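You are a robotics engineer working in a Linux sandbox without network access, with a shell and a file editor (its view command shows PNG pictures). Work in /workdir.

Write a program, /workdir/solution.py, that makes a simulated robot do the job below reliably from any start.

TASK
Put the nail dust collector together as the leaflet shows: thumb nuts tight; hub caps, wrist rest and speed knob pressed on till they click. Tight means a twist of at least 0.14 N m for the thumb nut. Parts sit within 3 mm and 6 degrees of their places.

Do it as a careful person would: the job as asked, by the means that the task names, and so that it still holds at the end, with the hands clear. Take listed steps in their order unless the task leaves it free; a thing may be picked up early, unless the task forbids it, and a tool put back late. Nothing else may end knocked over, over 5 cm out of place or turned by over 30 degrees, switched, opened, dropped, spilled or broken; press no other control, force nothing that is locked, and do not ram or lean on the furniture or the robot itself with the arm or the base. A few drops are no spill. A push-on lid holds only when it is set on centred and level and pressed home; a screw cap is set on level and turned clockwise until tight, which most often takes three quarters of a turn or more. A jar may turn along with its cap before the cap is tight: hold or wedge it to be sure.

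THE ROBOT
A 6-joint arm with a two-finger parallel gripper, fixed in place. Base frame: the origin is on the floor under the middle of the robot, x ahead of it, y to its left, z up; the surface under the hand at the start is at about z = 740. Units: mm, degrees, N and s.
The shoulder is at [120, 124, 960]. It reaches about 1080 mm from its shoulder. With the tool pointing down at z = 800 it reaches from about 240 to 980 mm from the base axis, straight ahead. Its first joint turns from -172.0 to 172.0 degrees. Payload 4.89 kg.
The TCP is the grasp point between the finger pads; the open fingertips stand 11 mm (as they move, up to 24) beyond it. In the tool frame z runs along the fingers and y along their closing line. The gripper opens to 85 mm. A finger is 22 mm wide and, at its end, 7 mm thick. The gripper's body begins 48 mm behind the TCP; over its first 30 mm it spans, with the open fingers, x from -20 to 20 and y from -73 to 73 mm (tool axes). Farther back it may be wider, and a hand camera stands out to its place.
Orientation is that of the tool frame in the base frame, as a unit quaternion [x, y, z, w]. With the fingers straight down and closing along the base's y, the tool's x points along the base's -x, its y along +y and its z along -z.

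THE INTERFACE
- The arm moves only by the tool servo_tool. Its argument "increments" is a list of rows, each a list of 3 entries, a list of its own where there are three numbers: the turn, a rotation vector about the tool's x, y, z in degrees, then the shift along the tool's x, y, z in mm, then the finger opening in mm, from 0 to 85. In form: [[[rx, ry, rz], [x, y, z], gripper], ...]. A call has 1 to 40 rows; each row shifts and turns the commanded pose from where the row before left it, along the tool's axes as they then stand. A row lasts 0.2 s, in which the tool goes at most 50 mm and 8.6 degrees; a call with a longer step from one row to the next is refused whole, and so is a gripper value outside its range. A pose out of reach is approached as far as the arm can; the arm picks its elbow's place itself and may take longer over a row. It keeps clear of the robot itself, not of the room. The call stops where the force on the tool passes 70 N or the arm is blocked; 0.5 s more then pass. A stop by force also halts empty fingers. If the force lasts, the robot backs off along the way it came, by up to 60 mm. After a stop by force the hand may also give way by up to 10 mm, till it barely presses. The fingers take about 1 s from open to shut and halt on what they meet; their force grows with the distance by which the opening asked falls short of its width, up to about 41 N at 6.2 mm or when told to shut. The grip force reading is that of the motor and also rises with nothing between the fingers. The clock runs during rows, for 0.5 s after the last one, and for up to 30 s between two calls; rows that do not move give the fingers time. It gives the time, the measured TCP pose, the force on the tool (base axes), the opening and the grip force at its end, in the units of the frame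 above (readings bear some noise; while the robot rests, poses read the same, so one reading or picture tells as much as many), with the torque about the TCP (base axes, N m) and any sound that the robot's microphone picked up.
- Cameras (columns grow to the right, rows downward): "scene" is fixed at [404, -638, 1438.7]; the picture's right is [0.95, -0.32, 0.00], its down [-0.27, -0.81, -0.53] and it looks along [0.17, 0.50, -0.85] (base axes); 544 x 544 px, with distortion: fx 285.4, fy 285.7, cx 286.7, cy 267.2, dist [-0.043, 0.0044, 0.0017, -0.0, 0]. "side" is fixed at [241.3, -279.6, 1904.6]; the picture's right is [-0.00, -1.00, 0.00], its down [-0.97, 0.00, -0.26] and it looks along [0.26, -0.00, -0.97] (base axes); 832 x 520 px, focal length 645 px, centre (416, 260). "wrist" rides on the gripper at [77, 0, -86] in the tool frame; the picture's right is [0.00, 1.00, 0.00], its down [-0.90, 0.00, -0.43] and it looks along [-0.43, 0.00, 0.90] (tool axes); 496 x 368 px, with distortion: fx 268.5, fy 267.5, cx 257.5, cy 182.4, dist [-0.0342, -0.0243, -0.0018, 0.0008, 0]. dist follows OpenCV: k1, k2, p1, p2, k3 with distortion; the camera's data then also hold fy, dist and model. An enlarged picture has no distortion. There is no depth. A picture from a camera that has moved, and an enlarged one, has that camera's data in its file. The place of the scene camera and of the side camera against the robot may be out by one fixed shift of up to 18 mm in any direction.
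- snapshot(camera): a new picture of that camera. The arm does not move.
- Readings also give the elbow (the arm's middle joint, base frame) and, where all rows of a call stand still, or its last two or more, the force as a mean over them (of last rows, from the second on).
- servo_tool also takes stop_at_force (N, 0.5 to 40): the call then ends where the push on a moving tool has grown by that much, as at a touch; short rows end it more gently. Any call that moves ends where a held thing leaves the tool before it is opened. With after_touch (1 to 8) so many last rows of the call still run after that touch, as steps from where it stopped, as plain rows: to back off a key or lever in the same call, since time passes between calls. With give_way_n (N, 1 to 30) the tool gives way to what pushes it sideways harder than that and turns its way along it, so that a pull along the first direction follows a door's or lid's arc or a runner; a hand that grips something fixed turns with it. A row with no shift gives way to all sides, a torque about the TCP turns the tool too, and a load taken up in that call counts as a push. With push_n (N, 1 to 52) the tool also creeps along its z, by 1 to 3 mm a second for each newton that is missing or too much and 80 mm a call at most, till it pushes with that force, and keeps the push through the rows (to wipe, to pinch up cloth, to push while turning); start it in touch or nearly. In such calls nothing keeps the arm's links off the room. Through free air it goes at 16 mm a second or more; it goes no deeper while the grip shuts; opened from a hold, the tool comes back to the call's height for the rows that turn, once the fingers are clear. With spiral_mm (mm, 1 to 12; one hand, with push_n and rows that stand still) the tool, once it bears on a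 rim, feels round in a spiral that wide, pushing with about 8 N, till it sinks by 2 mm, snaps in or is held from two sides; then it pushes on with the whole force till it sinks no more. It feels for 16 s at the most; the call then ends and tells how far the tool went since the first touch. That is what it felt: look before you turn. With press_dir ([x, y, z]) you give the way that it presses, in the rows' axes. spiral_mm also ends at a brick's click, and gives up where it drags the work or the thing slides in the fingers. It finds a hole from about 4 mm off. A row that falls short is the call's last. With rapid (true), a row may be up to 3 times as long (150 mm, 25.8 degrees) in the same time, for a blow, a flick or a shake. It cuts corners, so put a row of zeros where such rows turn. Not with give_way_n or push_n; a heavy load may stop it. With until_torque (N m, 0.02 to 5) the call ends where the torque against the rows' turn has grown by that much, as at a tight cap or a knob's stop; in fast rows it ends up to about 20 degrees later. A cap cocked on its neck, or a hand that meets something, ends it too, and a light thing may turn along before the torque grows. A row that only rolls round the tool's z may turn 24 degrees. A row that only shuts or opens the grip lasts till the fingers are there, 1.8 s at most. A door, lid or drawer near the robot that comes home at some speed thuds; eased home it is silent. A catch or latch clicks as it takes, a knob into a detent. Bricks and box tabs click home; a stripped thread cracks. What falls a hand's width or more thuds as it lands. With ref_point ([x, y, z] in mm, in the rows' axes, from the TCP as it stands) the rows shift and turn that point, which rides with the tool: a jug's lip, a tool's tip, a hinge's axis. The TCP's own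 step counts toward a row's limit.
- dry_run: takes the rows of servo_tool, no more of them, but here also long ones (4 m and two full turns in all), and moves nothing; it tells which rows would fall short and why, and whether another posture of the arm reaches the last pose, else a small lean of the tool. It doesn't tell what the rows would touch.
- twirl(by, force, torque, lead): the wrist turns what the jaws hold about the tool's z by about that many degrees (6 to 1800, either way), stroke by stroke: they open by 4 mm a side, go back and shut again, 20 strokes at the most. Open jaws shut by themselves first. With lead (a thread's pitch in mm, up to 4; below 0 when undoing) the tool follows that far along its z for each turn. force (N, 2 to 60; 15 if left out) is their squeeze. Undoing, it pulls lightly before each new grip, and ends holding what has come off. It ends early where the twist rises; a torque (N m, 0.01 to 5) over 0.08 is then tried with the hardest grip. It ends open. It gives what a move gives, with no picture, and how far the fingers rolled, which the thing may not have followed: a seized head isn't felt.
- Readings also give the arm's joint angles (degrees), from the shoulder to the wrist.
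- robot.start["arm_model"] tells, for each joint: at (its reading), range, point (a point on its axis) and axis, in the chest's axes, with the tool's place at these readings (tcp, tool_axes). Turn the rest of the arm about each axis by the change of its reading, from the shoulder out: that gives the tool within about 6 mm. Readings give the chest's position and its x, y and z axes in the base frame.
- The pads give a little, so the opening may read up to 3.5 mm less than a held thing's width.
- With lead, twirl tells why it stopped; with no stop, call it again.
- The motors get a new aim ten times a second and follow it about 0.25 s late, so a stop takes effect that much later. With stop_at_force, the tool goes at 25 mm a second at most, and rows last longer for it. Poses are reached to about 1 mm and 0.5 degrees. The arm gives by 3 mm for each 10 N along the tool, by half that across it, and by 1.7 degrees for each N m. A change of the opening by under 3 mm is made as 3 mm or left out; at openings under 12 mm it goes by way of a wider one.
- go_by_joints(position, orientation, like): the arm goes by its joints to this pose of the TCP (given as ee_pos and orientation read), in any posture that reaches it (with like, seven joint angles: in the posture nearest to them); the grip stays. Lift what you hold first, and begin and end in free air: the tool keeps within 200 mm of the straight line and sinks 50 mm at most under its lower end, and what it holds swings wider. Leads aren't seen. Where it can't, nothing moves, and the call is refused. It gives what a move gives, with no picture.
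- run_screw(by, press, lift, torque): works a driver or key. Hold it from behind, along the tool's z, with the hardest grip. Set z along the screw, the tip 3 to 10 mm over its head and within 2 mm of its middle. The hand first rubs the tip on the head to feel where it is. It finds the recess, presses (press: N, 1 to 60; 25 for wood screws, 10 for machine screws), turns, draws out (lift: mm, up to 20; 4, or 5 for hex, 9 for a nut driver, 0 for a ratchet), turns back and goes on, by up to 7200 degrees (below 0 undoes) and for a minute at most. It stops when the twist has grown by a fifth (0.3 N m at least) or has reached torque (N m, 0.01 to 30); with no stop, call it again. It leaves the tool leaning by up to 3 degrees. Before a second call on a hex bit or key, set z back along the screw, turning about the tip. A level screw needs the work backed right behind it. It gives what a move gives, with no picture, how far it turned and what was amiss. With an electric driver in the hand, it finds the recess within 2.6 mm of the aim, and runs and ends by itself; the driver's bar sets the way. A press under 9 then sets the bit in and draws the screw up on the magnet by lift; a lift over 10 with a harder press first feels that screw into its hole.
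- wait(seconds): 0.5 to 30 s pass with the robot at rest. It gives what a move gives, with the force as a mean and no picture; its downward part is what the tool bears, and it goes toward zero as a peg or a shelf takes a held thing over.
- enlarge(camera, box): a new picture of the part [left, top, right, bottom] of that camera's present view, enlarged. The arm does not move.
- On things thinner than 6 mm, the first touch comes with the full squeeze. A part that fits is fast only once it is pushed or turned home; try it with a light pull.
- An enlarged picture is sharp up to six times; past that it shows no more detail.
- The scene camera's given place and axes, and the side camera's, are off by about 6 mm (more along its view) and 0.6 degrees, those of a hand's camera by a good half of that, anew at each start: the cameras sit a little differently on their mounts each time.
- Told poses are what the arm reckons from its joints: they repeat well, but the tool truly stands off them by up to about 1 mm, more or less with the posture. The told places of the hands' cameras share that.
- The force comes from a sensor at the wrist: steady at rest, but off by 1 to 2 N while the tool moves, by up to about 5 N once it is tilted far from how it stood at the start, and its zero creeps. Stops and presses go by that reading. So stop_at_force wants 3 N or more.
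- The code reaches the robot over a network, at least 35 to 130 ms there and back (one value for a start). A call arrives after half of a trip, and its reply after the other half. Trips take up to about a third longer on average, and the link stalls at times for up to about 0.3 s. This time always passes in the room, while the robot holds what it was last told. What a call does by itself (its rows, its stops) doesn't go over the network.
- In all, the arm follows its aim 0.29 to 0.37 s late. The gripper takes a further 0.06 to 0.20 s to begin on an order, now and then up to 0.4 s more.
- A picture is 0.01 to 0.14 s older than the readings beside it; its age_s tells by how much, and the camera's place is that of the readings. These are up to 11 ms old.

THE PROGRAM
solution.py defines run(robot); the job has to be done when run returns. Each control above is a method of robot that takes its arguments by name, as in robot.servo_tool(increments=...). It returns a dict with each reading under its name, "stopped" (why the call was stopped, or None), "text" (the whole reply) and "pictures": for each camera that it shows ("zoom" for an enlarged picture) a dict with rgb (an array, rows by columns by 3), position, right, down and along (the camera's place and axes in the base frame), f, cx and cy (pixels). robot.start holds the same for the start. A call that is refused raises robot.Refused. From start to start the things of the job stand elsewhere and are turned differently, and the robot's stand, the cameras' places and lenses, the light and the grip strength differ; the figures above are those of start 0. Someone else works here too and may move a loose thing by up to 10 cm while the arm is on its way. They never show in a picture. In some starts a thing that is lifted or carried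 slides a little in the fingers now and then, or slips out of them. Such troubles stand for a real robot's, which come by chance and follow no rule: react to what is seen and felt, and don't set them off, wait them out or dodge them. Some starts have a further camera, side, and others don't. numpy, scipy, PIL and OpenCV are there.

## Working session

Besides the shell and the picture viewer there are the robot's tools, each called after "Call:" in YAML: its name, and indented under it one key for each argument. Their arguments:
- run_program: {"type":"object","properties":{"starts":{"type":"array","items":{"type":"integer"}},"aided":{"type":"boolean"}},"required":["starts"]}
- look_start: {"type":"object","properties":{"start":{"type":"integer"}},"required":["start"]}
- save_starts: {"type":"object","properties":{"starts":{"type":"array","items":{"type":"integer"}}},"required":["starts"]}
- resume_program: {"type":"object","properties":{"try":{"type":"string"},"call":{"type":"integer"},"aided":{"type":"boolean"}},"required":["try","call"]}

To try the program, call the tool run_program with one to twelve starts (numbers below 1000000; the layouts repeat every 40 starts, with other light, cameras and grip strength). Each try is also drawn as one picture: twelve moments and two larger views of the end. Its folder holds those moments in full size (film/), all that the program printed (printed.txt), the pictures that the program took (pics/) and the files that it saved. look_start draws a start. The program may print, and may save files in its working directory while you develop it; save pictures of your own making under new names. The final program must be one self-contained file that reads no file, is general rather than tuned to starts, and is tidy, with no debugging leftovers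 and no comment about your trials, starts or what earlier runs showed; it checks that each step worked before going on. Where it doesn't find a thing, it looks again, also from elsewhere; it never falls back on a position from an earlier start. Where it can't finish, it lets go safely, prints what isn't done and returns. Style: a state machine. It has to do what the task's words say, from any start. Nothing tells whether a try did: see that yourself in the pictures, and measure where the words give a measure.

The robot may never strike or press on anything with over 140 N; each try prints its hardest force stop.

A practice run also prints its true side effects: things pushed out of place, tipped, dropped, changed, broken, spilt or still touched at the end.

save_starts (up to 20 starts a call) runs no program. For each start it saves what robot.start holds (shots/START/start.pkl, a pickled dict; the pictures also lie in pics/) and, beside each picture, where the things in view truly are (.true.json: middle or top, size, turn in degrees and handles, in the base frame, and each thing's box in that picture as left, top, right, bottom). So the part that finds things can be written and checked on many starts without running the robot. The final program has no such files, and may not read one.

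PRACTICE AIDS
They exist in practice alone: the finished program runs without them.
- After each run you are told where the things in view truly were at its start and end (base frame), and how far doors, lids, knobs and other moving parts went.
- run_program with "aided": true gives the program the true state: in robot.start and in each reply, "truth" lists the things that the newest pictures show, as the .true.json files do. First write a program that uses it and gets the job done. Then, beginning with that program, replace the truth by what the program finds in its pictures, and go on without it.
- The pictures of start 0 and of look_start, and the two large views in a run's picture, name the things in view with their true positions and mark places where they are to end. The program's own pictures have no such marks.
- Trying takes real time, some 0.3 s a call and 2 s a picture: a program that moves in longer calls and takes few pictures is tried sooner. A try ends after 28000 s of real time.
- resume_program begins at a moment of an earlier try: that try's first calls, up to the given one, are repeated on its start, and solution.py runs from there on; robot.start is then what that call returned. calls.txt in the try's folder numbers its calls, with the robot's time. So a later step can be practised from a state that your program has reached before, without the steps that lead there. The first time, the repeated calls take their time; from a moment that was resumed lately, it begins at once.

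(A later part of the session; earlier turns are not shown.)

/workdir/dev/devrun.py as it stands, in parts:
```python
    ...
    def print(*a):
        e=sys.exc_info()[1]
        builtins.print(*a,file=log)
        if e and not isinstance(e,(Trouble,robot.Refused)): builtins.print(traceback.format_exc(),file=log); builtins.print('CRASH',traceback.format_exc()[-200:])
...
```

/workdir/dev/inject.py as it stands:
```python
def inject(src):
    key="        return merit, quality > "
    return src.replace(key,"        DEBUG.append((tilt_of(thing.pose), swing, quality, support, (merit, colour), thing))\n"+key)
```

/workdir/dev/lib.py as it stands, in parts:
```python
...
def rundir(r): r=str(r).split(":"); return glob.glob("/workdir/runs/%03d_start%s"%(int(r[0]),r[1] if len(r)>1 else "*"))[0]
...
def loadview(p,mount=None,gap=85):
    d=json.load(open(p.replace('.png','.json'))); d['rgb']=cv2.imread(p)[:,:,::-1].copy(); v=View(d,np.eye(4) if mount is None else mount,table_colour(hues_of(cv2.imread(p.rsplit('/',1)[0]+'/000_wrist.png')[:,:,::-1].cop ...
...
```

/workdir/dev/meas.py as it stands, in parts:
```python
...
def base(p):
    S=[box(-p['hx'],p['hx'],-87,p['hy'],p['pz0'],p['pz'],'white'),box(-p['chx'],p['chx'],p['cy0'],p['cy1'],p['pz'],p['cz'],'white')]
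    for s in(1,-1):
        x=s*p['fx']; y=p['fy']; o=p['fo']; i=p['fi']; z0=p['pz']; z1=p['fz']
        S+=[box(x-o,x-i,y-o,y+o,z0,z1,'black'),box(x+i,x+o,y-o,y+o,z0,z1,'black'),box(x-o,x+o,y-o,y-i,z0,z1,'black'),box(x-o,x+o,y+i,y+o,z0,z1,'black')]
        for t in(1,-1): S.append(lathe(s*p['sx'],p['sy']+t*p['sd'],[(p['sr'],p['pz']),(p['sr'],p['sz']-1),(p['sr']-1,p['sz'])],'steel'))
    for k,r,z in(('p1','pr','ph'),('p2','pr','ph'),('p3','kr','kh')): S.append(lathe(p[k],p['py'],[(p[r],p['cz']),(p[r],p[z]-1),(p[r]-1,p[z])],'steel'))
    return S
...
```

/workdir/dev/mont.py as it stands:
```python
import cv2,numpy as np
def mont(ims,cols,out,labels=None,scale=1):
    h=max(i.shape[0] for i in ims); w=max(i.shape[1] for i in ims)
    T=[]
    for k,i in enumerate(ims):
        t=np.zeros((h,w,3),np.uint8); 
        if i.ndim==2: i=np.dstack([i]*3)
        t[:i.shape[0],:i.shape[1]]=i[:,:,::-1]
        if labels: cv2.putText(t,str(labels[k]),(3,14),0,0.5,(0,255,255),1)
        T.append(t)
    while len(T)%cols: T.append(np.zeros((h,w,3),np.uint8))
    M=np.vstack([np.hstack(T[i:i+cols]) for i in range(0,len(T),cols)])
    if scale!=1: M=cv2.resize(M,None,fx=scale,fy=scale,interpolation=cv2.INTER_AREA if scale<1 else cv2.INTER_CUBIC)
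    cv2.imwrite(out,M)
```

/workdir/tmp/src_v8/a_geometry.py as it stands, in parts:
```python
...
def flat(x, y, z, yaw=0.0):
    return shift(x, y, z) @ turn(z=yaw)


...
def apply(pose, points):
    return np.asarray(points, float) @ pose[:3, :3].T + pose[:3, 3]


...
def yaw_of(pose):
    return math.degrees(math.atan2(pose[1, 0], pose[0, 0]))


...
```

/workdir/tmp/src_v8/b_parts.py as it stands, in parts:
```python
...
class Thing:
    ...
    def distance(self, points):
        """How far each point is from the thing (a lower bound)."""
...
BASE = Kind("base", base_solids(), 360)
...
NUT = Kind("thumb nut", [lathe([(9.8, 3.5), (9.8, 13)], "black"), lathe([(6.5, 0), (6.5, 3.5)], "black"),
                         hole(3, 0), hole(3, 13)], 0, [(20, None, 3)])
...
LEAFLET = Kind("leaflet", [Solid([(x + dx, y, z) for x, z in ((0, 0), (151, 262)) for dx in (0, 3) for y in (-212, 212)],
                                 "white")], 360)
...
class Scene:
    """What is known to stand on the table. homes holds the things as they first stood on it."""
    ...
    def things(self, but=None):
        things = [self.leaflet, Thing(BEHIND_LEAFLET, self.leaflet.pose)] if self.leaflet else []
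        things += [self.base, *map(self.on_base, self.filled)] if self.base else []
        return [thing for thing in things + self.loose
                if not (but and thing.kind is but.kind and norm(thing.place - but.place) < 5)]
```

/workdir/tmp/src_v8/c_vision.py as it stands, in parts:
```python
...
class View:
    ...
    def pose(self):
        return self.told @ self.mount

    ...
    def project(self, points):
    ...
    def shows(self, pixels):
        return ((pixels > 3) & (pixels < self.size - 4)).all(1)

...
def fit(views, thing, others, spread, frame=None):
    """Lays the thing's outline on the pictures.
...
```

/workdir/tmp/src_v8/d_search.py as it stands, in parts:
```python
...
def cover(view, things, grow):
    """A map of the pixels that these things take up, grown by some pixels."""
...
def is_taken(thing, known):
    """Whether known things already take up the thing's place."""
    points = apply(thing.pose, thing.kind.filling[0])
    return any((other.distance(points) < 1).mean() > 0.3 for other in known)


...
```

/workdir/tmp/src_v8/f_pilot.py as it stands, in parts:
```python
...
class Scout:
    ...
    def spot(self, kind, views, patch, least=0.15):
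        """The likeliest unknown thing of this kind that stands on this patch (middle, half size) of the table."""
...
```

View /workdir/runs/038_start104/film.png

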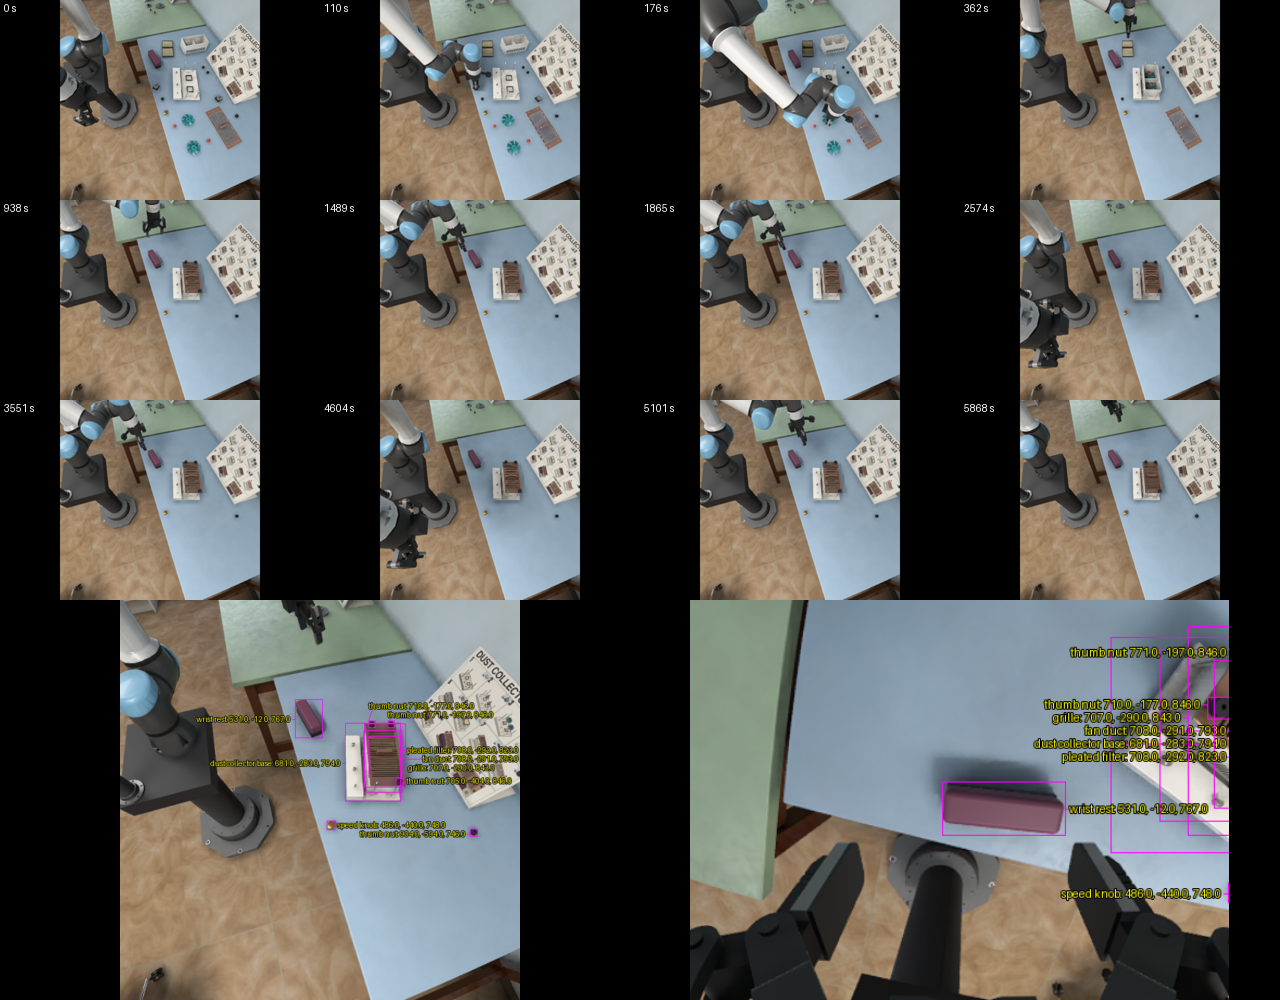

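```bash
cd /workdir && sed -n '/^class Scout/,$p' src/f_pilot.py; cat dev/t_find.py | head -60
```

```text
class Scout:
    """Looks round, and finds things in what it saw."""

    ROUNDS = (((430, 0, 0), (770, 0, 0), (770, -23, 0), (770, -46, 0), (560, -55, 0), (430, -28, 0)),
              ((600, -70, 60), (800, -50, 100), (800, -20, 165), (800, 10, -110), (600, 20, -60), (560, -20, -165)))
    HEIGHT = TABLE_Z + 370
    TABLE = ((720, -230), (520, 720))

    def __init__(self, eye, pilot):
        self.eye, self.pilot, self.arm, self.scene = eye, pilot, pilot.arm, pilot.scene

    def scan(self, poses, things=()):
        views = []
        for pose in poses:
            if self.pilot.room(pose, self.scene.things(), load=self.arm.load) > 15:
                self.pilot.travel(pose)
                views.append(self.eye.look(things, 15))
                views[-1].hiding += [self.arm.held] if self.arm.load else []
        return views

    def overview(self, number):
        """Views of the whole table; the second round is from other sides."""
        root = self.arm.kinematics.root * (1, 1, 0)
        return self.scan(hand_down(root + radius * heading(bearing) + self.HEIGHT * UP, bearing + yaw)
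                         for radius, bearing, yaw in self.ROUNDS[number])

    def circle(self, place, things=(), distances=(290,)):
        """Views of one place from all the sides that the arm can get to, from these distances in turn."""
        radius, bearing = self.arm.kinematics.polar(place)
        sides = (((0, 15), (75, 0), (150, -10), (0, -25), (-85, 0), (-170, -10)) if radius < 800 else
                 ((0, 15), (45, 15), (90, 0), (0, -10), (-45, 15), (-90, 0)))
        poses = []
        for (yaw, lean), distance in zip(sides, itertools.cycle(distances)):
            pose = hand_down((0, 0, 0), bearing + yaw, lean)
            camera = pose @ CAMERA
            pose[:3, 3] = place - max(0, radius - 850) * heading(bearing) - distance * camera[:3, 2] - camera[:3, 3]
            poses.append(pose)
        return self.scan(poses, things)

    def spot(self, kind, views, patch, least=0.15):
        """The likeliest unknown thing of this kind that stands on this patch (middle, half size) of the table."""
        known, cell = self.scene.things(), np.clip(kind.radius / 35 + 2.7, 3, 8)
        chart = Chart(views, known, *patch, cell)
        spread = (2 * cell + 3, 2 * cell + 3, 0, 0, 0, min(kind.period / 2, np.clip(600 / kind.radius, 4, 30)))
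        best = None
        for score, pose in chart.guesses(Thing(kind, shift(z=TABLE_Z)), 5):
            for yaw in (0, 180) if kind.name == BASE.name else (0,):
                thing, quality = fit(views, Thing(kind, pose @ turn(z=yaw)), known, spread)
                merit = score * quality * likeness(views, thing, known)[0]
                if merit > least and not is_taken(thing, known):
                    least, best = merit, thing
        return best

    def missing(self):
        """The kinds of which too few loose parts are known, once for each part."""
        scene = self.scene
        return [kind for kind in PARTS for _ in
                range(sum(seat.kind is kind for seat in scene.empty) - sum(part.kind is kind for part in scene.loose))]

    def take_stock(self, views, patch):
        """Adds the missing parts that stand on this patch of the table; returns them."""
        found = []
        for kind in self.missing():
            part = self.spot(kind, views, patch)
            if part:
                found.append(part)
                self.scene.loose.append(part)
                self.scene.homes.append(Thing(kind, part.pose))
        return found

    def inspect(self, guess):
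        """Looks at what may be a part from all sides, and adds it as it lies; tells whether it is one."""
        views = self.circle(guess.middle, [guess], (290 + guess.kind.radius / 2,))
        part = settle(views, guess.kind, guess.middle, self.scene.things())
        self.scene.loose += [part] if part else []
        return bool(part)

    def find_fallen(self, views, patch):
        """Adds the missing parts that lie tipped over, or on top of other things."""
        low, high = np.subtract(patch[0][:2], patch[1]), np.add(patch[0][:2], patch[1])
        for kind in self.missing():
            block = Block(views, self.scene.things(), kind, (*low, TABLE_Z), (*high, TABLE_Z + 130 + kind.height),
                          np.clip(kind.radius / 20 + 3.5, 4, 7))
            for _ in range(3):
                score, guess = max((block.guess(tilt) for tilt in tilts(kind)), key=lambda pair: pair[0])
                if score < 0.3 or self.inspect(guess):
                    break
                block.rule_out(guess.middle)

    def recount(self, views, patch, trusted):
        """Finds the missing parts, and inspects all but those that stand as before; tells whether all are known."""
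        for part in self.take_stock(views, patch):
            if not any(part.kind is old.kind and norm(part.place - old.place) < 8 for old in trusted):
                self.scene.loose.remove(part)
                self.inspect(part)
        self.find_fallen(views, patch)
        return not self.missing()

    def find_base(self, views):
        """Finds the base anew, with all that is on it; tells whether it was found."""
        scene, old = self.scene, self.scene.base
        assembly, scene.base = scene.assembly(), None
        found = self.spot(assembly, views, (old.place, 280))
        scene.base = Thing(BASE, found.pose) if found else old
        return bool(found)
"""t_find.py RUN:START/IDX ...  or RUN:START (lists)"""
exec(open('/workdir/dev/lib.py').read())
def load(r):
    S=pickle.load(open(rundir(r)+'/searches.pkl','rb')); return S
def work(a):
    r,i=a.split('/'); d=unpack(load(r)[int(i)],{}); sc=Scene(); vars(sc).update({k:v for k,v in d['scene'].items() if k!='things'}); patch=d['patch']; known=sc.things()
    start=unpack(pickle.load(open(rundir(r)+'/points.pkl','rb')).popitem()[1]['state'],{})
    H=pickle.load(open(rundir(r)+'/history.pkl','rb')); T=[x for n,h in H if d['call']-14<=n<=d['call'] for x in h]; T0=[x for n,h in H if n<26 for x in h]
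    for t in truth_things(T0):
        x=nearest_truth(T,t.kind,t.middle)
        if t.kind is not BASE and (not x or norm(x['centre']-t.middle)<3) and not any(k.kind is t.kind and norm(k.place-t.place)<9 for k in known) and (x or t.kind.radius>45): known.append(t)
    scout=object.__new__(Scout); scout.scene=sc; out=''
    for kind in set(scout.missing()):
        c=[x for x in T if NAMES.get(x['name']) and globals()[NAMES[x['name']]] is kind and not any(k.kind is kind and norm(k.middle-x['centre'])<8 for k in known)]
        low, high = np.subtract(patch[0][:2], patch[1]), np.add(patch[0][:2], patch[1]); t0=time.time()
        b=Block(d['views'],known,kind,(*low,TABLE_Z),(*high,TABLE_Z+130+kind.height),np.clip(kind.radius/20+3.5,4,7)); out+='%s %s true %s:'%(a,kind.name,c and (c[-1]['centre'],c[-1]['tilt']))
        for n in range(3):
            s,g=max((b.guess(tilt) for tilt in tilts(kind)),key=lambda p:p[0]); out+=' [%.2f t%.0f e%s]'%(s,tilt_of(g.pose),'%.0f'%norm(g.middle-c[-1]['centre']) if c else g.middle.round()); b.rule_out(g.middle)
        out+=' %.0fs\n'%(time.time()-t0)
    return out.rstrip()
if __name__=='__main__':
  if '/' not in sys.argv[1]:
    for r in sys.argv[1:]: print(r,[(i,s['call'],len(s['views'])) for i,s in enumerate(load(r))])
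  else:
    for o in multiprocessing.Pool(2).imap(work,sys.argv[1:]): print(o,flush=True)
```

```bash
cd /workdir && cat src/c_vision.py; cat dev/lib.py
```

```text
# ---------------------------------------------------------------- seeing: outlines

# Colours against the table's, on a log scale: (lightness, red over green, blue over green), and how much each varies.
COLOURS = {"table": ((-0.1, 0.01, -0.01), (0.3, 0.04, 0.035)),
           "white": ((0.12, 0.15, -0.125), (0.3, 0.035, 0.035)),
           "steel": ((-0.35, 0.13, -0.11), (0.25, 0.04, 0.04)),
           "black": ((-1.1, 0.08, -0.05), (0.28, 0.07, 0.07)),
           "hole": ((-1.7, 0.1, -0.06), (0.2, 0.07, 0.07)),
           "hand": ((-1.3, 0.12, -0.1), (0.3, 0.05, 0.05)),
           "teal": ((-0.5, -0.65, -0.06), (0.35, 0.22, 0.06)),
           "red": ((-0.48, 0.87, -0.16), (0.3, 0.2, 0.08)),
           "gold": ((-0.35, 0.27, -0.57), (0.4, 0.08, 0.12)),
           "plum": ((-0.54, 0.53, 0.11), (0.25, 0.1, 0.06)),
           "copper": ((-0.35, 0.32, -0.17), (0.25, 0.1, 0.07)),
           "paper": ((-0.48, 0.19, -0.27), (0.25, 0.035, 0.04))}
HUES = np.array([[1 / 3, 1 / 3, 1 / 3], [1, -1, 0], [0, -1, 1]], np.float32)
EDGE_INSET = 0.34
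CAMERA = shift(76.5, 0, -86.4) @ turn(y=-25.5) @ turn(z=90)


def tones(logs):
    """Log colours on a scale on which a change of hue counts for more than shade does."""
    return logs - 0.55 * logs.mean(-1, keepdims=True)


LIT = {name: tones(inv(HUES) @ middle) for name, (middle, _) in COLOURS.items()}
SHADED = dict(LIT, white=LIT["white"] - 0.2, steel=LIT["steel"] + 0.25)


def blurred(rgb, width):
    return cv2.GaussianBlur(rgb.astype(np.float32), (0, 0), width) + 12


def sample(image, pixels):
    """The image's values at a grid of pixels."""
    return cv2.remap(image, pixels.astype(np.float32), None, cv2.INTER_LINEAR, borderMode=cv2.BORDER_REPLICATE)


def hues_of(rgb):
    return np.log(blurred(rgb, 0.8)) @ HUES.T


def table_colour(hues, guess=None):
    """The colour of the table, which serves as the white balance. It is the bluest of the large surfaces."""
    hues = hues.reshape(-1, 3)
    lit = hues[hues[:, 0] > 4.3]
    if guess is None:
        order = np.argsort(lit[:, 1] - lit[:, 2])
        guess = np.median(lit[order[:len(order) // 4]], axis=0)
    table = lit[norm(lit[:, 1:] - guess[1:], axis=1) < 0.06]
    return np.median(table, axis=0) if len(table) > 0.03 * len(hues) else guess


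class View:
    """A picture of the hand camera.

    mount corrects the told place of the camera, table is the table's colour, and hiding lists what is in the way.
    """

    def __init__(self, picture, mount, table, hiding=()):
        self.rgb, self.mount, self.table, self.hiding = picture["rgb"], mount, table, list(hiding)
        self.size = np.array(self.rgb.shape[1::-1])
        self.focus = np.array([picture["f"], picture.get("fy", picture["f"])])
        self.centre = np.array([picture["cx"], picture["cy"]]) - 0.5
        self.warp = np.array(picture["dist"], float) if "dist" in picture else None
        self.told = shift(*picture["position"])
        self.told[:3, :3] = Rotation.from_matrix(
            np.column_stack([picture["right"], picture["down"], picture["along"]])).as_matrix()

    @property
    def pose(self):
        return self.told @ self.mount

    @cached_property
    def tones(self):
        """The log scale is taken as straight about each pixel's surroundings, so that it doesn't shift edges."""
        around = blurred(self.rgb, 3.5)
        return tones(np.log(around) + blurred(self.rgb, 0.7) / around - 1)

    @cached_property
    def shares(self):
        """For each colour, a map of how surely each pixel has it."""
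        hues = hues_of(self.rgb)
        hues -= table_colour(hues, self.table)
        odds = {name: (1 + (((hues - middle) / spread) ** 2).sum(2) / 6) ** -4.5
                for name, (middle, spread) in COLOURS.items() if name not in ("hole", "hand")}
        total = sum(odds.values()) + 0.003
        shares = {name: (odd / total).astype(np.float32) for name, odd in odds.items()}
        white, steel, black = shares["white"], shares["steel"], shares["black"]
        return dict(shares, white=white + 0.8 * steel, steel=steel + white + 0.5 * black,
                    black=black + 0.3 * steel, hole=black + 0.3 * steel)

    def project(self, points):
        local = apply(inv(self.pose), points)
        x, y = (local[:, :2] / np.maximum(local[:, 2:], 1.0)).T
        if self.warp is not None:
            k1, k2, p1, p2, k3 = self.warp
            r2 = np.minimum(x * x + y * y, 1.6)
            radial = 1 + r2 * (k1 + r2 * (k2 + r2 * k3))
            x, y = (x * radial + 2 * p1 * x * y + p2 * (r2 + 2 * x * x),
                    y * radial + 2 * p2 * x * y + p1 * (r2 + 2 * y * y))
        return np.column_stack([x, y]) * self.focus + self.centre

    def shows(self, pixels):
        return ((pixels > 3) & (pixels < self.size - 4)).all(1)

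    def render(self, things):
        """Maps at half the picture's size: how far off the nearest thing is, and its colour."""
        pixels = np.stack(np.meshgrid(*(np.arange(0.5, size + 0.5, 2) for size in self.size)), axis=-1)
        ideal = cv2.undistortPoints((pixels.reshape(-1, 2) - self.centre) / self.focus, np.eye(3), self.warp)[:, 0]
        rays = unit(np.column_stack([ideal, np.ones(len(ideal))]))
        return [values.reshape(pixels.shape[:2])
                for values in cast([*self.hiding, *things], self.pose[:3, 3], apply(self.pose, rays))]


def passing(origin, rays, body):
    """Which of the rays pass through the ball round a solid or a kind of thing."""
    middle, size = (body.low + body.high) / 2 - origin, body.high - body.low
    return np.flatnonzero(middle @ middle - (rays @ middle) ** 2 < size @ size / 4)


def cast(things, eye, points):
    """What the rays from the eye through the points meet first: how far beyond the point (mm), and its colour."""
    rays, depth = unit(points - eye), norm(points - eye, axis=1)
    first = (TABLE_Z - 1 - eye[2]) / np.minimum(rays[:, 2], -1e-6)
    colour = np.full(len(points), "table", object)
    for thing in things:
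        origin, local = apply(inv(thing.pose), eye), rays @ thing.pose[:3, :3]
        for solid in thing.kind.solids if len(passing(origin, local, thing.kind)) else ():
            near = passing(origin, local, solid)
            if len(near):
                slope = local[near] @ solid.planes[:, :3].T
                at = -(solid.planes[:, :3] @ origin + solid.planes[:, 3]) / np.where(slope == 0, 1e-9, slope)
                enter, leave = np.where(slope < 0, at, -1e9).max(1), np.where(slope >= 0, at, 1e9).min(1)
                hit = (0 < enter) & (enter < leave) & (enter < first[near])
                first[near[hit]], colour[near[hit]] = enter[hit], solid.colour
    return first - depth, colour


class Outline:
    """The edges of a thing that should show in a view, and how strongly the picture has an edge near each.

    reach (mm) is how far to either side is searched.
    """

    def __init__(self, view, thing, others, reach):
        self.view = view
        eye = view.pose[:3, 3]
        points, along, outward, own = self._silhouettes(thing)
        pixel = norm(points - eye, axis=1, keepdims=True) / view.focus[0]
        scene = [thing, *view.hiding, *others]
        beyond, inner = cast(scene, eye, points - 1.2 * pixel * outward)
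        outer = cast(scene, eye, points + 1.5 * pixel * outward)[1]
        keep = (view.shows(view.project(points)) & (inner == own) & (outer != own) & (outer != "hand")
                & (cast(scene, eye, points)[0] > -0.8))
        self.points, self.pixel = points[keep], pixel[keep, 0]
        self.count = len(self.points)
        if self.count:
            self.own, self.outer = own[keep], outer[keep]
            self._probe(along[keep], outward[keep], max(2.5, reach / np.median(self.pixel)))

    def _silhouettes(self, thing):
        eye, found = self.view.pose[:3, 3], [(np.zeros((0, 3)),) * 3 + (np.zeros(0, object),)]
        for solid in thing.kind.solids:
            corners = apply(thing.pose, solid.points)
            local = apply(inv(self.view.pose), corners)
            if not solid.sharp or local[:, 2].min() < 5:
                continue
            pixels = (local[:, :2] / local[:, 2:] * self.view.focus).astype(np.float32)
            start = cv2.convexHull(pixels, returnPoints=False)[:, 0]
            end = np.roll(start, -1)
            lengths = norm(pixels[end] - pixels[start], axis=1)
            run = np.r_[0, np.cumsum(lengths)]
            at = np.linspace(0, run[-1], int(np.clip(run[-1] / 5, 10, 500)), endpoint=False) + 0.01
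            side = np.searchsorted(run, at) - 1
            chord = corners[end[side]] - corners[start[side]]
            points = corners[start[side]] + chord * ((at - run[side]) / lengths[side])[:, None]
            outward = unit(np.cross(chord, points - eye))
            outward *= np.sign(((points - corners.mean(0)) * outward).sum(1))[:, None]
            found.append((points, unit(chord), outward, np.full(len(points), solid.colour, object)))
        return [np.concatenate(column) for column in zip(*found)]

    def _probe(self, along, outward, reach):
        view = self.view
        pixels = view.project(self.points)
        tangent = unit(view.project(self.points + 0.1 * along) - pixels)
        normal = tangent[:, ::-1] * (1, -1)
        normal *= np.sign(((view.project(self.points + 0.1 * outward) - pixels) * normal).sum(1))[:, None]
        self.gradient = np.column_stack([((view.project(self.points + 0.1 * axis) - pixels) * normal).sum(1) / 0.1
                                         for axis in np.eye(3)])
        offsets = np.arange(-2 * math.ceil(reach) - 2, 2 * math.ceil(reach) + 3) / 2
        grid = (pixels - EDGE_INSET * normal)[:, None] + offsets[:, None] * normal[:, None]
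        profile = sum(sample(view.tones, grid + aside * tangent[:, None]) for aside in (-1.2, 0, 1.2)) / 3
        contrasts = unit(np.array([[tone[a] - tone[b] for tone in (LIT, SHADED)] for a, b in zip(self.outer, self.own)]))
        self.offsets, self.grid = offsets[1:-1], grid[:, 1:-1]
        self.strength = ((profile[:, 2:] - profile[:, :-2]) @ contrasts.transpose(0, 2, 1) * (1, 0.6)).max(2)

    @cached_property
    def evidence(self):
        """Like strength, from 0 to 1; an edge counts for less unless the right colours lie on its two sides."""
        sides = np.zeros(self.strength.shape, np.float32)
        for colours, sign in ((self.outer, 1), (self.own, -1)):
            for colour in set(colours):
                sides[colours == colour] += sign * sample(self.view.shares[colour], self.grid[colours == colour])
        step = cv2.filter2D(sides, -1, np.array([[-0.2] * 5 + [0] * 3 + [0.2] * 5]), borderType=cv2.BORDER_REPLICATE)
        return (np.tanh(np.maximum(self.strength, 0) / 0.1) * (0.15 + 0.85 * np.clip(step, 0, 1))).astype(np.float32)

    def jacobian(self, frame):
        """Pixels of edge travel for each mm and degree that the thing moves in this frame."""
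        lever = np.cross(self.points - frame[:3, 3], self.gradient)
        return np.hstack([self.gradient @ frame[:3, :3], np.radians(lever @ frame[:3, :3])])

    def edges(self):
        """For each point: how far off the picture's edge is (pixels), and whether there is one."""
        left, middle, right = self.strength[:, :-2], self.strength[:, 1:-1], self.strength[:, 2:]
        peaks = np.where((middle >= left) & (middle >= right), middle, 0)
        best = np.argmax(peaks * np.exp(-0.8 * (self.offsets[1:-1] / self.offsets[-1]) ** 2), axis=1)
        a, b, c, peak = (values[np.arange(self.count), best] for values in (left, middle, right, peaks))
        between = np.clip(0.5 * (a - c) / np.minimum(a - 2 * b + c, -1e-6), -0.5, 0.5)
        return self.offsets[best + 1] + 0.5 * between, peak > 0.025

    def support(self, travel, slack):
        """The edge strength met by each column of edge travels, allowing for some pixels of slack."""
        width = 2 * int(2 * slack) + 1
        strength = np.pad(cv2.blur(cv2.dilate(self.evidence, np.ones((1, width))), (width, 1)), ((0, 0), (1, 1)))
        column = np.clip(((travel - self.offsets[0]) * 2 + 1.5).astype(int), 0, strength.shape[1] - 1)
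        return np.take_along_axis(strength, column, axis=1).sum(0)

    def matched(self):
        offset, found = self.edges()
        return (found & (abs(offset) < 0.9 + 0.2 / self.pixel)).sum()

    def equations(self, jacobian, step, slack):
        """Robust normal equations for a step; points along one edge share their errors, so they weigh little."""
        offset, found = self.edges()
        noise = np.hypot(0.4, 0.12 / self.pixel)
        miss = (offset - jacobian @ step) / np.maximum(1.5 * noise, slack / self.pixel)
        weighted = jacobian.T * (found / (1 + miss ** 2) ** 2 / noise ** 2 * min(1, 40 / self.count))
        return weighted @ jacobian, weighted @ offset


def search_step(outlines, frame, spread):
    """The step within the spread that lays the outlines on the most edges, by narrowing random search."""
    random = np.random.default_rng(0)
    jacobians = [outline.jacobian(frame) for outline in outlines]
    travel = np.median(np.concatenate([norm(jacobian * spread, axis=1) for jacobian in jacobians]))
    steps = random.uniform(-1, 1, (3000, 6)) * spread
    for share in (0.14, 0.06, 0.025):
        score = sum(o.support(j @ steps.T, share * travel) for o, j in zip(outlines, jacobians))
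        score *= 1 - 0.04 * ((steps / np.maximum(spread, 1e-6)) ** 2).sum(1)
        best = steps[np.argsort(-score)[:20]]
        steps = np.repeat(best, 60, axis=0) + random.normal(0, 0.6 * share, (1200, 6)) * spread
    return best[0]


def fit(views, thing, others, spread, frame=None):
    """Lays the thing's outline on the pictures.

    spread: how far it may be off, along and about the axes of the frame (its own, if none is given).
    Returns the fitted thing, and the share of its outline that was found.
    """
    spread = np.asarray(spread, float)
    frame = thing.pose if frame is None else frame
    offset = inv(frame) @ thing.pose
    prior = np.diag(1 / np.maximum(spread, 1e-3) ** 2)
    wide = spread[:3].max() + np.radians(spread[3:].max()) * thing.kind.radius
    total = np.zeros(6)
    for reach in (wide, 1.5, 0.8, 0.6) if wide > 1.5 else (wide, 0.8, 0.6):
        thing = Thing(thing.kind, frame @ nudge(total) @ offset)
        outlines = [o for o in (Outline(view, thing, others, reach) for view in views) if o.count]
        count = sum(outline.count for outline in outlines)
        if count < 12:
            return thing, 0.0
        moved = frame @ shift(*total[:3])
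        if reach > 1.5:
            total = search_step(outlines, moved, spread)
            continue
        step, jacobians = np.zeros(6), [outline.jacobian(moved) for outline in outlines]
        for slack in (reach / 2, reach / 4, 0):
            sums = [o.equations(j, step, slack) for o, j in zip(outlines, jacobians)]
            step = np.linalg.solve(prior + sum(s[0] for s in sums), sum(s[1] for s in sums) - prior @ total)
        total = total + step
    return Thing(thing.kind, frame @ nudge(total) @ offset), sum(outline.matched() for outline in outlines) / count


def refit(views, thing, others, spreads, frame=None):
    """Like fit, with ever wider spreads; what a wider one finds counts only if it is plainly better."""
    best, quality = thing, -1.0
    for spread in spreads:
        if quality < 0.85:
            found, better = fit(views, thing, others, spread, frame)
            if better > quality + 0.1:
                best, quality = found, better
    return best, quality


def shown(views, thing, others):
    """How many points of the thing's outline the views should show."""
    return sum(Outline(view, thing, others, 0).count for view in views)


def calibrate(views, thing, others):
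    """Fits the camera's mount and the thing's pose to views of the thing from all sides."""
    prior = np.diag(1 / np.array([4, 4, 8, 0.6, 0.6, 0.6, 20, 20, 0.5, 1e-3, 1e-3, 20]) ** 2)
    pose, total = thing.pose, np.zeros(12)
    for reach in (8, 6, 4, 2.5, 1.5, 0.8, 0.6):
        outlines = [o for o in (Outline(view, thing, others, reach) for view in views) if o.count]
        jacobians = [np.hstack([-o.jacobian(o.view.pose), o.jacobian(thing.pose)]) for o in outlines]
        step = np.zeros(12)
        for slack in (reach, reach / 2, reach / 4):
            sums = [o.equations(j, step, slack) for o, j in zip(outlines, jacobians)]
            step = np.linalg.solve(prior + sum(s[0] for s in sums), sum(s[1] for s in sums) - prior @ total)
        total += step
        thing = Thing(thing.kind, pose @ nudge(total[6:]))
        for view in views:
            view.mount = nudge(total[:6])
    return nudge(total[:6]), thing, sum(o.matched() for o in outlines) / max(1, sum(o.count for o in outlines))


import sys,glob; sys.path.insert(0,'/workdir/dev')
from inject import inject
for f in sorted(glob.glob('/workdir/src/[a-g]_*.py'))+['/workdir/dev/harness.py']: exec(compile(inject(open(f).read()),f,'exec'))
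from mont import mont
def rundir(r): r=str(r).split(":"); return glob.glob("/workdir/runs/%03d_start%s"%(int(r[0]),r[1] if len(r)>1 else "*"))[0]
def loadfits(r): return [unpack(f,{}) for f in pickle.load(open(rundir(r)+'/fits.pkl','rb'))]
import json
def loadview(p,mount=None,gap=85):
    d=json.load(open(p.replace('.png','.json'))); d['rgb']=cv2.imread(p)[:,:,::-1].copy(); v=View(d,np.eye(4) if mount is None else mount,table_colour(hues_of(cv2.imread(p.rsplit('/',1)[0]+'/000_wrist.png')[:,:,::-1].copy()))); v.hiding=[Thing(hand_kind(gap),v.told@inv(CAMERA))]; return v
def surveyviews(d): return [loadview(p) for p in sorted(glob.glob(d+'/pics/*_wrist.png'))[1:7]]
```

```bash
cd /workdir && sed -n '/^class Eye/,/^class Pilot/p' src/e_arm.py src/f_pilot.py | head -90; sed -n '/^class Scene/,/^class /p' src/*.py | head -50; grep -n "LEAFLET" src/b_parts.py; grep -n "^NUT" -A4 src/b_parts.py;  grep -n "^CAP" -A3 src/b_parts.py; awk '{print}' runs/038_start104/calls.txt | sed -n '255,330p' | cut -c1-110 | awk 'NR%2==0' | head -20
```

```text
class Eye:
    """Takes pictures with the hand camera."""

    def __init__(self, robot, arm):
        self.robot, self.arm, self.mount = robot, arm, np.eye(4)
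        picture = robot.start["pictures"]["wrist"]
        self.lens = View(picture, self.mount, table_colour(hues_of(picture["rgb"])))

    def look(self, things=(), margin=0.0):
        """The whole picture, or the part of it that shows the things with a margin (mm) all round."""
        if things:
            lens = self.lens
            lens.told, lens.mount = self.arm.pose @ CAMERA, self.mount
            points = np.vstack([thing.skin + margin * heading(a) for thing in things for a in (0, 90, 180, 270)])
            pixels = np.clip(lens.project(points), 0, lens.size)
            low, high = pixels.min(0), pixels.max(0)
            size = lens.size * np.clip(((high - low + 8) / lens.size).max(), 1 / 6, 1)
            corner = np.clip((low + high - size) / 2, 0, lens.size - size)
            reply = self.robot.enlarge(camera="wrist", box=[int(v) for v in (*corner, *(corner + size))])
        else:
            reply = self.robot.snapshot(camera="wrist")
        self.arm.heard += str(reply.get("heard", ""))
        hand = Thing(hand_kind(self.arm.gap), self.arm.pose)
        return View(reply["pictures"]["zoom" if things else "wrist"], self.mount, self.lens.table, [hand])


@dataclass(eq=False)
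class Grasp:
    """A pose of the hand at a part; a mere touch has no width. flaw tells how much worse it holds than others."""
    pose: np.ndarray
    width: float
    opening: float
    lean: float
    approach: float
    flaw: float = 0.0

    @property
    def above(self):
        return self.pose @ shift(z=-self.approach)


def ranked(options, rate):
    """The options that have a rating, best first."""
    rated = [(rate(option), option) for option in options]
    return [option for _, option in sorted((pair for pair in rated if pair[0] is not None), key=lambda pair: -pair[0])]


def righting(part, tool, width, most):
    """The motion that sets a held part over the origin, as nearly upright as a lean of the hand up to most makes it."""
    axis = tool[:3, :3].T @ part.pose[:3, 2]
    lean = min(math.acos(np.clip(-axis[2], -1, 1)), math.radians(most))
    top = tool[:3, :3] @ (math.sin(lean) * unit(axis * (1, 1, 0) + (1e-3, 0, 0)) - math.cos(lean) * UP)
    motion = turn(*unit(np.cross(top, UP)) * math.degrees(math.acos(min(1, top[2])))) @ shift(*-part.middle)
    lowest = min(apply(motion, part.skin)[:, 2].min(), lowest_of_hand(motion @ tool, width) - 1)
    return shift(z=-lowest) @ motion


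class Pilot:
class Scene:
    """What is known to stand on the table. homes holds the things as they first stood on it."""

    def __init__(self):
        self.base = self.leaflet = None
        self.loose, self.filled, self.homes = [], [], []
        self.empty = leaflet_steps()

    def on_base(self, seat):
        return Thing(seat.kind, self.base.pose @ seat.pose)

    def assembly(self):
        """The base and all that is on it, as one kind of thing."""
        return Kind(BASE.name, BASE.solids + [Solid(apply(seat.pose, solid.points), solid.colour, solid.sharp)
                                              for seat in self.filled for solid in seat.kind.solids], 360)

    def finished(self):
        """What will stand there when the job is done."""
        return [thing for thing in self.things() if thing not in self.loose] + [*map(self.on_base, self.empty)]

    def things(self, but=None):
        things = [self.leaflet, Thing(BEHIND_LEAFLET, self.leaflet.pose)] if self.leaflet else []
        things += [self.base, *map(self.on_base, self.filled)] if self.base else []
        return [thing for thing in things + self.loose
                if not (but and thing.kind is but.kind and norm(thing.place - but.place) < 5)]
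# ---------------------------------------------------------------- seeing: outlines

# Colours against the table's, on a log scale: (lightness, red over green, blue over green), and how much each varies.
COLOURS = {"table": ((-0.1, 0.01, -0.01), (0.3, 0.04, 0.035)),
           "white": ((0.12, 0.15, -0.125), (0.3, 0.035, 0.035)),
           "steel": ((-0.35, 0.13, -0.11), (0.25, 0.04, 0.04)),
           "black": ((-1.1, 0.08, -0.05), (0.28, 0.07, 0.07)),
           "hole": ((-1.7, 0.1, -0.06), (0.2, 0.07, 0.07)),
           "hand": ((-1.3, 0.12, -0.1), (0.3, 0.05, 0.05)),
           "teal": ((-0.5, -0.65, -0.06), (0.35, 0.22, 0.06)),
           "red": ((-0.48, 0.87, -0.16), (0.3, 0.2, 0.08)),
           "gold": ((-0.35, 0.27, -0.57), (0.4, 0.08, 0.12)),
           "plum": ((-0.54, 0.53, 0.11), (0.25, 0.1, 0.06)),
           "copper": ((-0.35, 0.32, -0.17), (0.25, 0.1, 0.07)),
           "paper": ((-0.48, 0.19, -0.27), (0.25, 0.035, 0.04))}
HUES = np.array([[1 / 3, 1 / 3, 1 / 3], [1, -1, 0], [0, -1, 1]], np.float32)
EDGE_INSET = 0.34
CAMERA = shift(76.5, 0, -86.4) @ turn(y=-25.5) @ turn(z=90)


def tones(logs):
    """Log colours on a scale on which a change of hue counts for more than shade does."""
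    return logs - 0.55 * logs.mean(-1, keepdims=True)


132:LEAFLET = Kind("leaflet", [Solid([(x + dx, y, z) for x, z in ((0, 0), (151, 262)) for dx in (0, 3) for y in (-212, 212)],
134:BEHIND_LEAFLET = Kind("stand and wall", [
187:        things = [self.leaflet, Thing(BEHIND_LEAFLET, self.leaflet.pose)] if self.leaflet else []
86:NUT_PITCH, NUT_TORQUE = 0.8, 0.2
87-GRILLE_SLATS = [(x, y, 3) for x in (-80, 80) for y in (-20, 0, 20)]
88-POCKETS = [(46, 27), (-46, 27)]
89-STUDS = [(109, 59), (-109, -5), (-109, 59), (109, -5)]
90-
--
127:NUT = Kind("thumb nut", [lathe([(9.8, 3.5), (9.8, 13)], "black"), lathe([(6.5, 0), (6.5, 3.5)], "black"),
128-                         hole(3, 0), hole(3, 13)], 0, [(20, None, 3)])
129-KNOB = Kind("speed knob", [lathe([(12.7, 0), (12.7, 14.5), (11, 15.5), (0.1, 16)], "gold"), hole(3.3, 0)], 0, [(26, None, 3)])
130-REST = Kind("wrist rest", [box((-74.7, 74.7), (-20.8, 20.8), (0, 15), "black"),
131-                           cushion(75.9, 22.4, (15, 54), 8.2, "plum")], 180, [(45, 90, 40)])
119:CAP = Kind("hub cap", [lathe([(9, 0), (9, 10.8), (6.3, 12), (3, 12.8), (0.1, 13)], "red"), hole(3.3, 0)], 0, [(18, None, 2.5)])
120-DUCT = Kind("fan duct", walls(96, 50, 2.8, (0, 83), "white") + [box((-2, 2), (-48, 48), (21, 59.5), "white")],
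121-            180, [(4, 0, 47)])
122-FILTER = Kind("filter", walls(91.9, 45.9, 4.1, (0, 9.8), "black")
256 703.8 s snapshot
258 709.5 s servo_tool
260 711.9 s servo_tool
262 716.1 s servo_tool
264 718.1 s servo_tool
266 722.3 s enlarge
268 724.3 s servo_tool
270 728.5 s servo_tool
272 736.8 s servo_tool
274 841.7 s twirl
276 843.4 s enlarge
278 846.3 s servo_tool
280 850.3 s snapshot
282 853.7 s snapshot
284 856.9 s snapshot
286 860.1 s snapshot
288 862.9 s snapshot
290 865.8 s snapshot
292 880.6 s snapshot
294 883.8 s snapshot
```

```bash
cd /workdir && cat > tmp/n104.py <<'E'
exec(open('/workdir/dev/lib.py').read())
d=rundir('38:104'); P=sorted(glob.glob(d+'/pics/*_wrist.png')+glob.glob(d+'/pics/*_zoom.png'),key=lambda p:int(p.split('/')[-1].split('_')[0]))
pt=np.array([[904,-594,746.]]); out=[]
for p in P:
    n=int(p.split('/')[-1].split('_')[0])
    if n>480: break
    v=loadview(p); px=v.project(pt)[0]
    if v.shows(px[None])[0] and apply(inv(v.pose),pt)[0,2]>0:
        dist=norm(v.pose[:3,3]-pt[0]); print(p.split('/')[-1],px.round(),round(dist))
        x,y=px.round().astype(int); im=cv2.copyMakeBorder(v.rgb,40,40,40,40,0)[y:y+80,x:x+80]
        im=cv2.resize(im,(200,200),interpolation=cv2.INTER_CUBIC); cv2.putText(im,str(n),(3,15),0,0.5,(255,0,0)); out.append(im)
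out=out[:24]; out+= [np.zeros((200,200,3),np.uint8)]*(-len(out)%6)
cv2.imwrite('tmp/n104.png',np.vstack([np.hstack(out[i:i+6]) for i in range(0,len(out),6)])[:,:,::-1])
E
python tmp/n104.py | tr '\n' ';'
```

```text
005_wrist.png [ 16. 282.] 893;010_wrist.png [151. 225.] 592;012_wrist.png [351. 229.] 586;015_wrist.png [406. 286.] 750;017_wrist.png [209. 337.] 818;036_wrist.png [287. 346.] 845;038_wrist.png [138. 223.] 594;041_wrist.png [321. 363.] 928;043_wrist.png [110. 361.] 1019;212_zoom.png [100. 301.] 496;213_wrist.png [104. 320.] 496;221_wrist.png [ 93. 342.] 478;224_zoom.png [457. 199.] 239;229_zoom.png [480. 186.] 163;319_wrist.png [419. 360.] 536;322_wrist.png [ 16. 280.] 893;326_wrist.png [152. 226.] 592;328_wrist.png [351. 229.] 587;330_wrist.png [406. 286.] 751;332_wrist.png [209. 337.] 819;334_wrist.png [287. 346.] 846;336_wrist.png [137. 222.] 593;339_wrist.png [320. 361.] 928;341_wrist.png [111. 361.] 1020;386_wrist.png [ 17. 282.] 893;390_wrist.png [150. 226.] 591;392_wrist.png [352. 228.] 587;394_wrist.png [407. 286.] 750;396_wrist.png [208. 337.] 819;399_wrist.png [287. 346.] 846;401_wrist.png [138. 221.] 593;403_wrist.png [321. 363.] 927;405_wrist.png [110. 360.] 1019;450_wrist.png [ 17. 282.] 892;454_wrist.png [149. 224.] 591;456_wrist.png [351. 228.] 587;458_wrist.png [406. 287.] 750;460_wrist.png [208. 337.] 818;463_wrist.png [288. 346.] 845;465_wrist.png [137. 220.] 593;467_wrist.png [320. 362.] 929;469_wrist.png [110. 363.] 1020;
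```

View /workdir/tmp/n104.png

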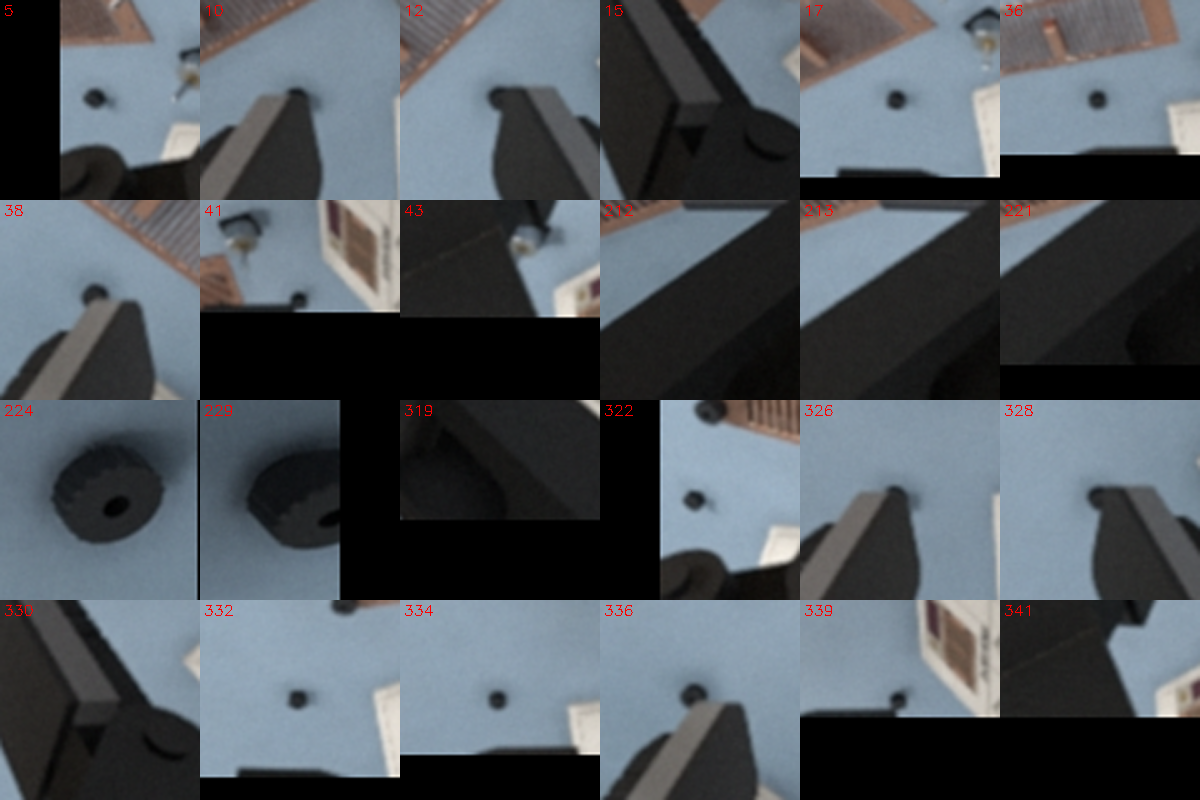

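```bash
cd /workdir && sed -n 130,140p src/b_parts.py; cat > tmp/n104b.py <<'E'
exec(open('/workdir/dev/lib.py').read())
d=rundir('38:104')
V=[loadview(d+'/pics/%03d_wrist.png'%n) for n in (5,7,10,12,15,17)]
sc=Scene(); scout=object.__new__(Scout); scout.scene=sc
sc.leaflet=scout.spot(LEAFLET,V,scout.TABLE,0.07); print('leaflet',sc.leaflet.place,yaw_of(sc.leaflet.pose))
sc.base=scout.spot(BASE,V,scout.TABLE); print(sc.base.place,yaw_of(sc.base.pose))
l2=fit(V, sc.leaflet, [sc.base], (10, 10, 0, 0, 0, 2)); print(l2[0].place,yaw_of(l2[0].pose),l2[1]); sc.leaflet=l2[0]
nut=Thing(NUT,flat(904,-594,740)); print('taken',is_taken(nut,sc.things()),[ (t.kind.name,t.distance(nut.skin).min()) for t in sc.things()], apply(inv(sc.leaflet.pose),nut.place))
ims=[]
for v in V[2:4]:
    im=v.rgb.copy(); m=cover(v,sc.things()[:2],1); im[m>0]=im[m>0]*0.6+np.array([100,0,0]); ims.append(im)
cv2.imwrite('tmp/n104.png',np.hstack(ims)[:,:,::-1])
E
cp tmp/n104.png tmp/n104a.png; sed -i "s#tmp/n104.png#tmp/n104b.png#" tmp/n104b.py; python tmp/n104b.py
```

```text
REST = Kind("wrist rest", [box((-74.7, 74.7), (-20.8, 20.8), (0, 15), "black"),
                           cushion(75.9, 22.4, (15, 54), 8.2, "plum")], 180, [(45, 90, 40)])
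LEAFLET = Kind("leaflet", [Solid([(x + dx, y, z) for x, z in ((0, 0), (151, 262)) for dx in (0, 3) for y in (-212, 212)],
                                 "white")], 360)
BEHIND_LEAFLET = Kind("stand and wall", [
    Solid([(x, y, z) for x, z in ((3, 0), (154, 262), (180, 0)) for y in (-211, 211)], "white", False),
    box((185, 300), (-900, 900), (0, 700), "table", False)], 360)
PARTS = (DUCT, GRILLE, FILTER, REST, ROTOR, MOTOR, KNOB, CAP, NUT)


@dataclass(eq=False)
leaflet [ 931.79594976 -309.51956198  740.00000555] 0.015313484802362859
[ 676.94866392 -283.80113274  740.00000418] -107.85461495730311
[ 931.81144922 -309.61999669  740.0000116 ] 0.026619218776347153 0.7549019607843137
taken False [('leaflet', np.float64(67.79096851393871)), ('stand and wall', np.float64(69.86541963524628)), ('base', np.float64(237.2634222658227))] [-2.79435672e+01 -2.84367052e+02 -9.18960980e-05]
```

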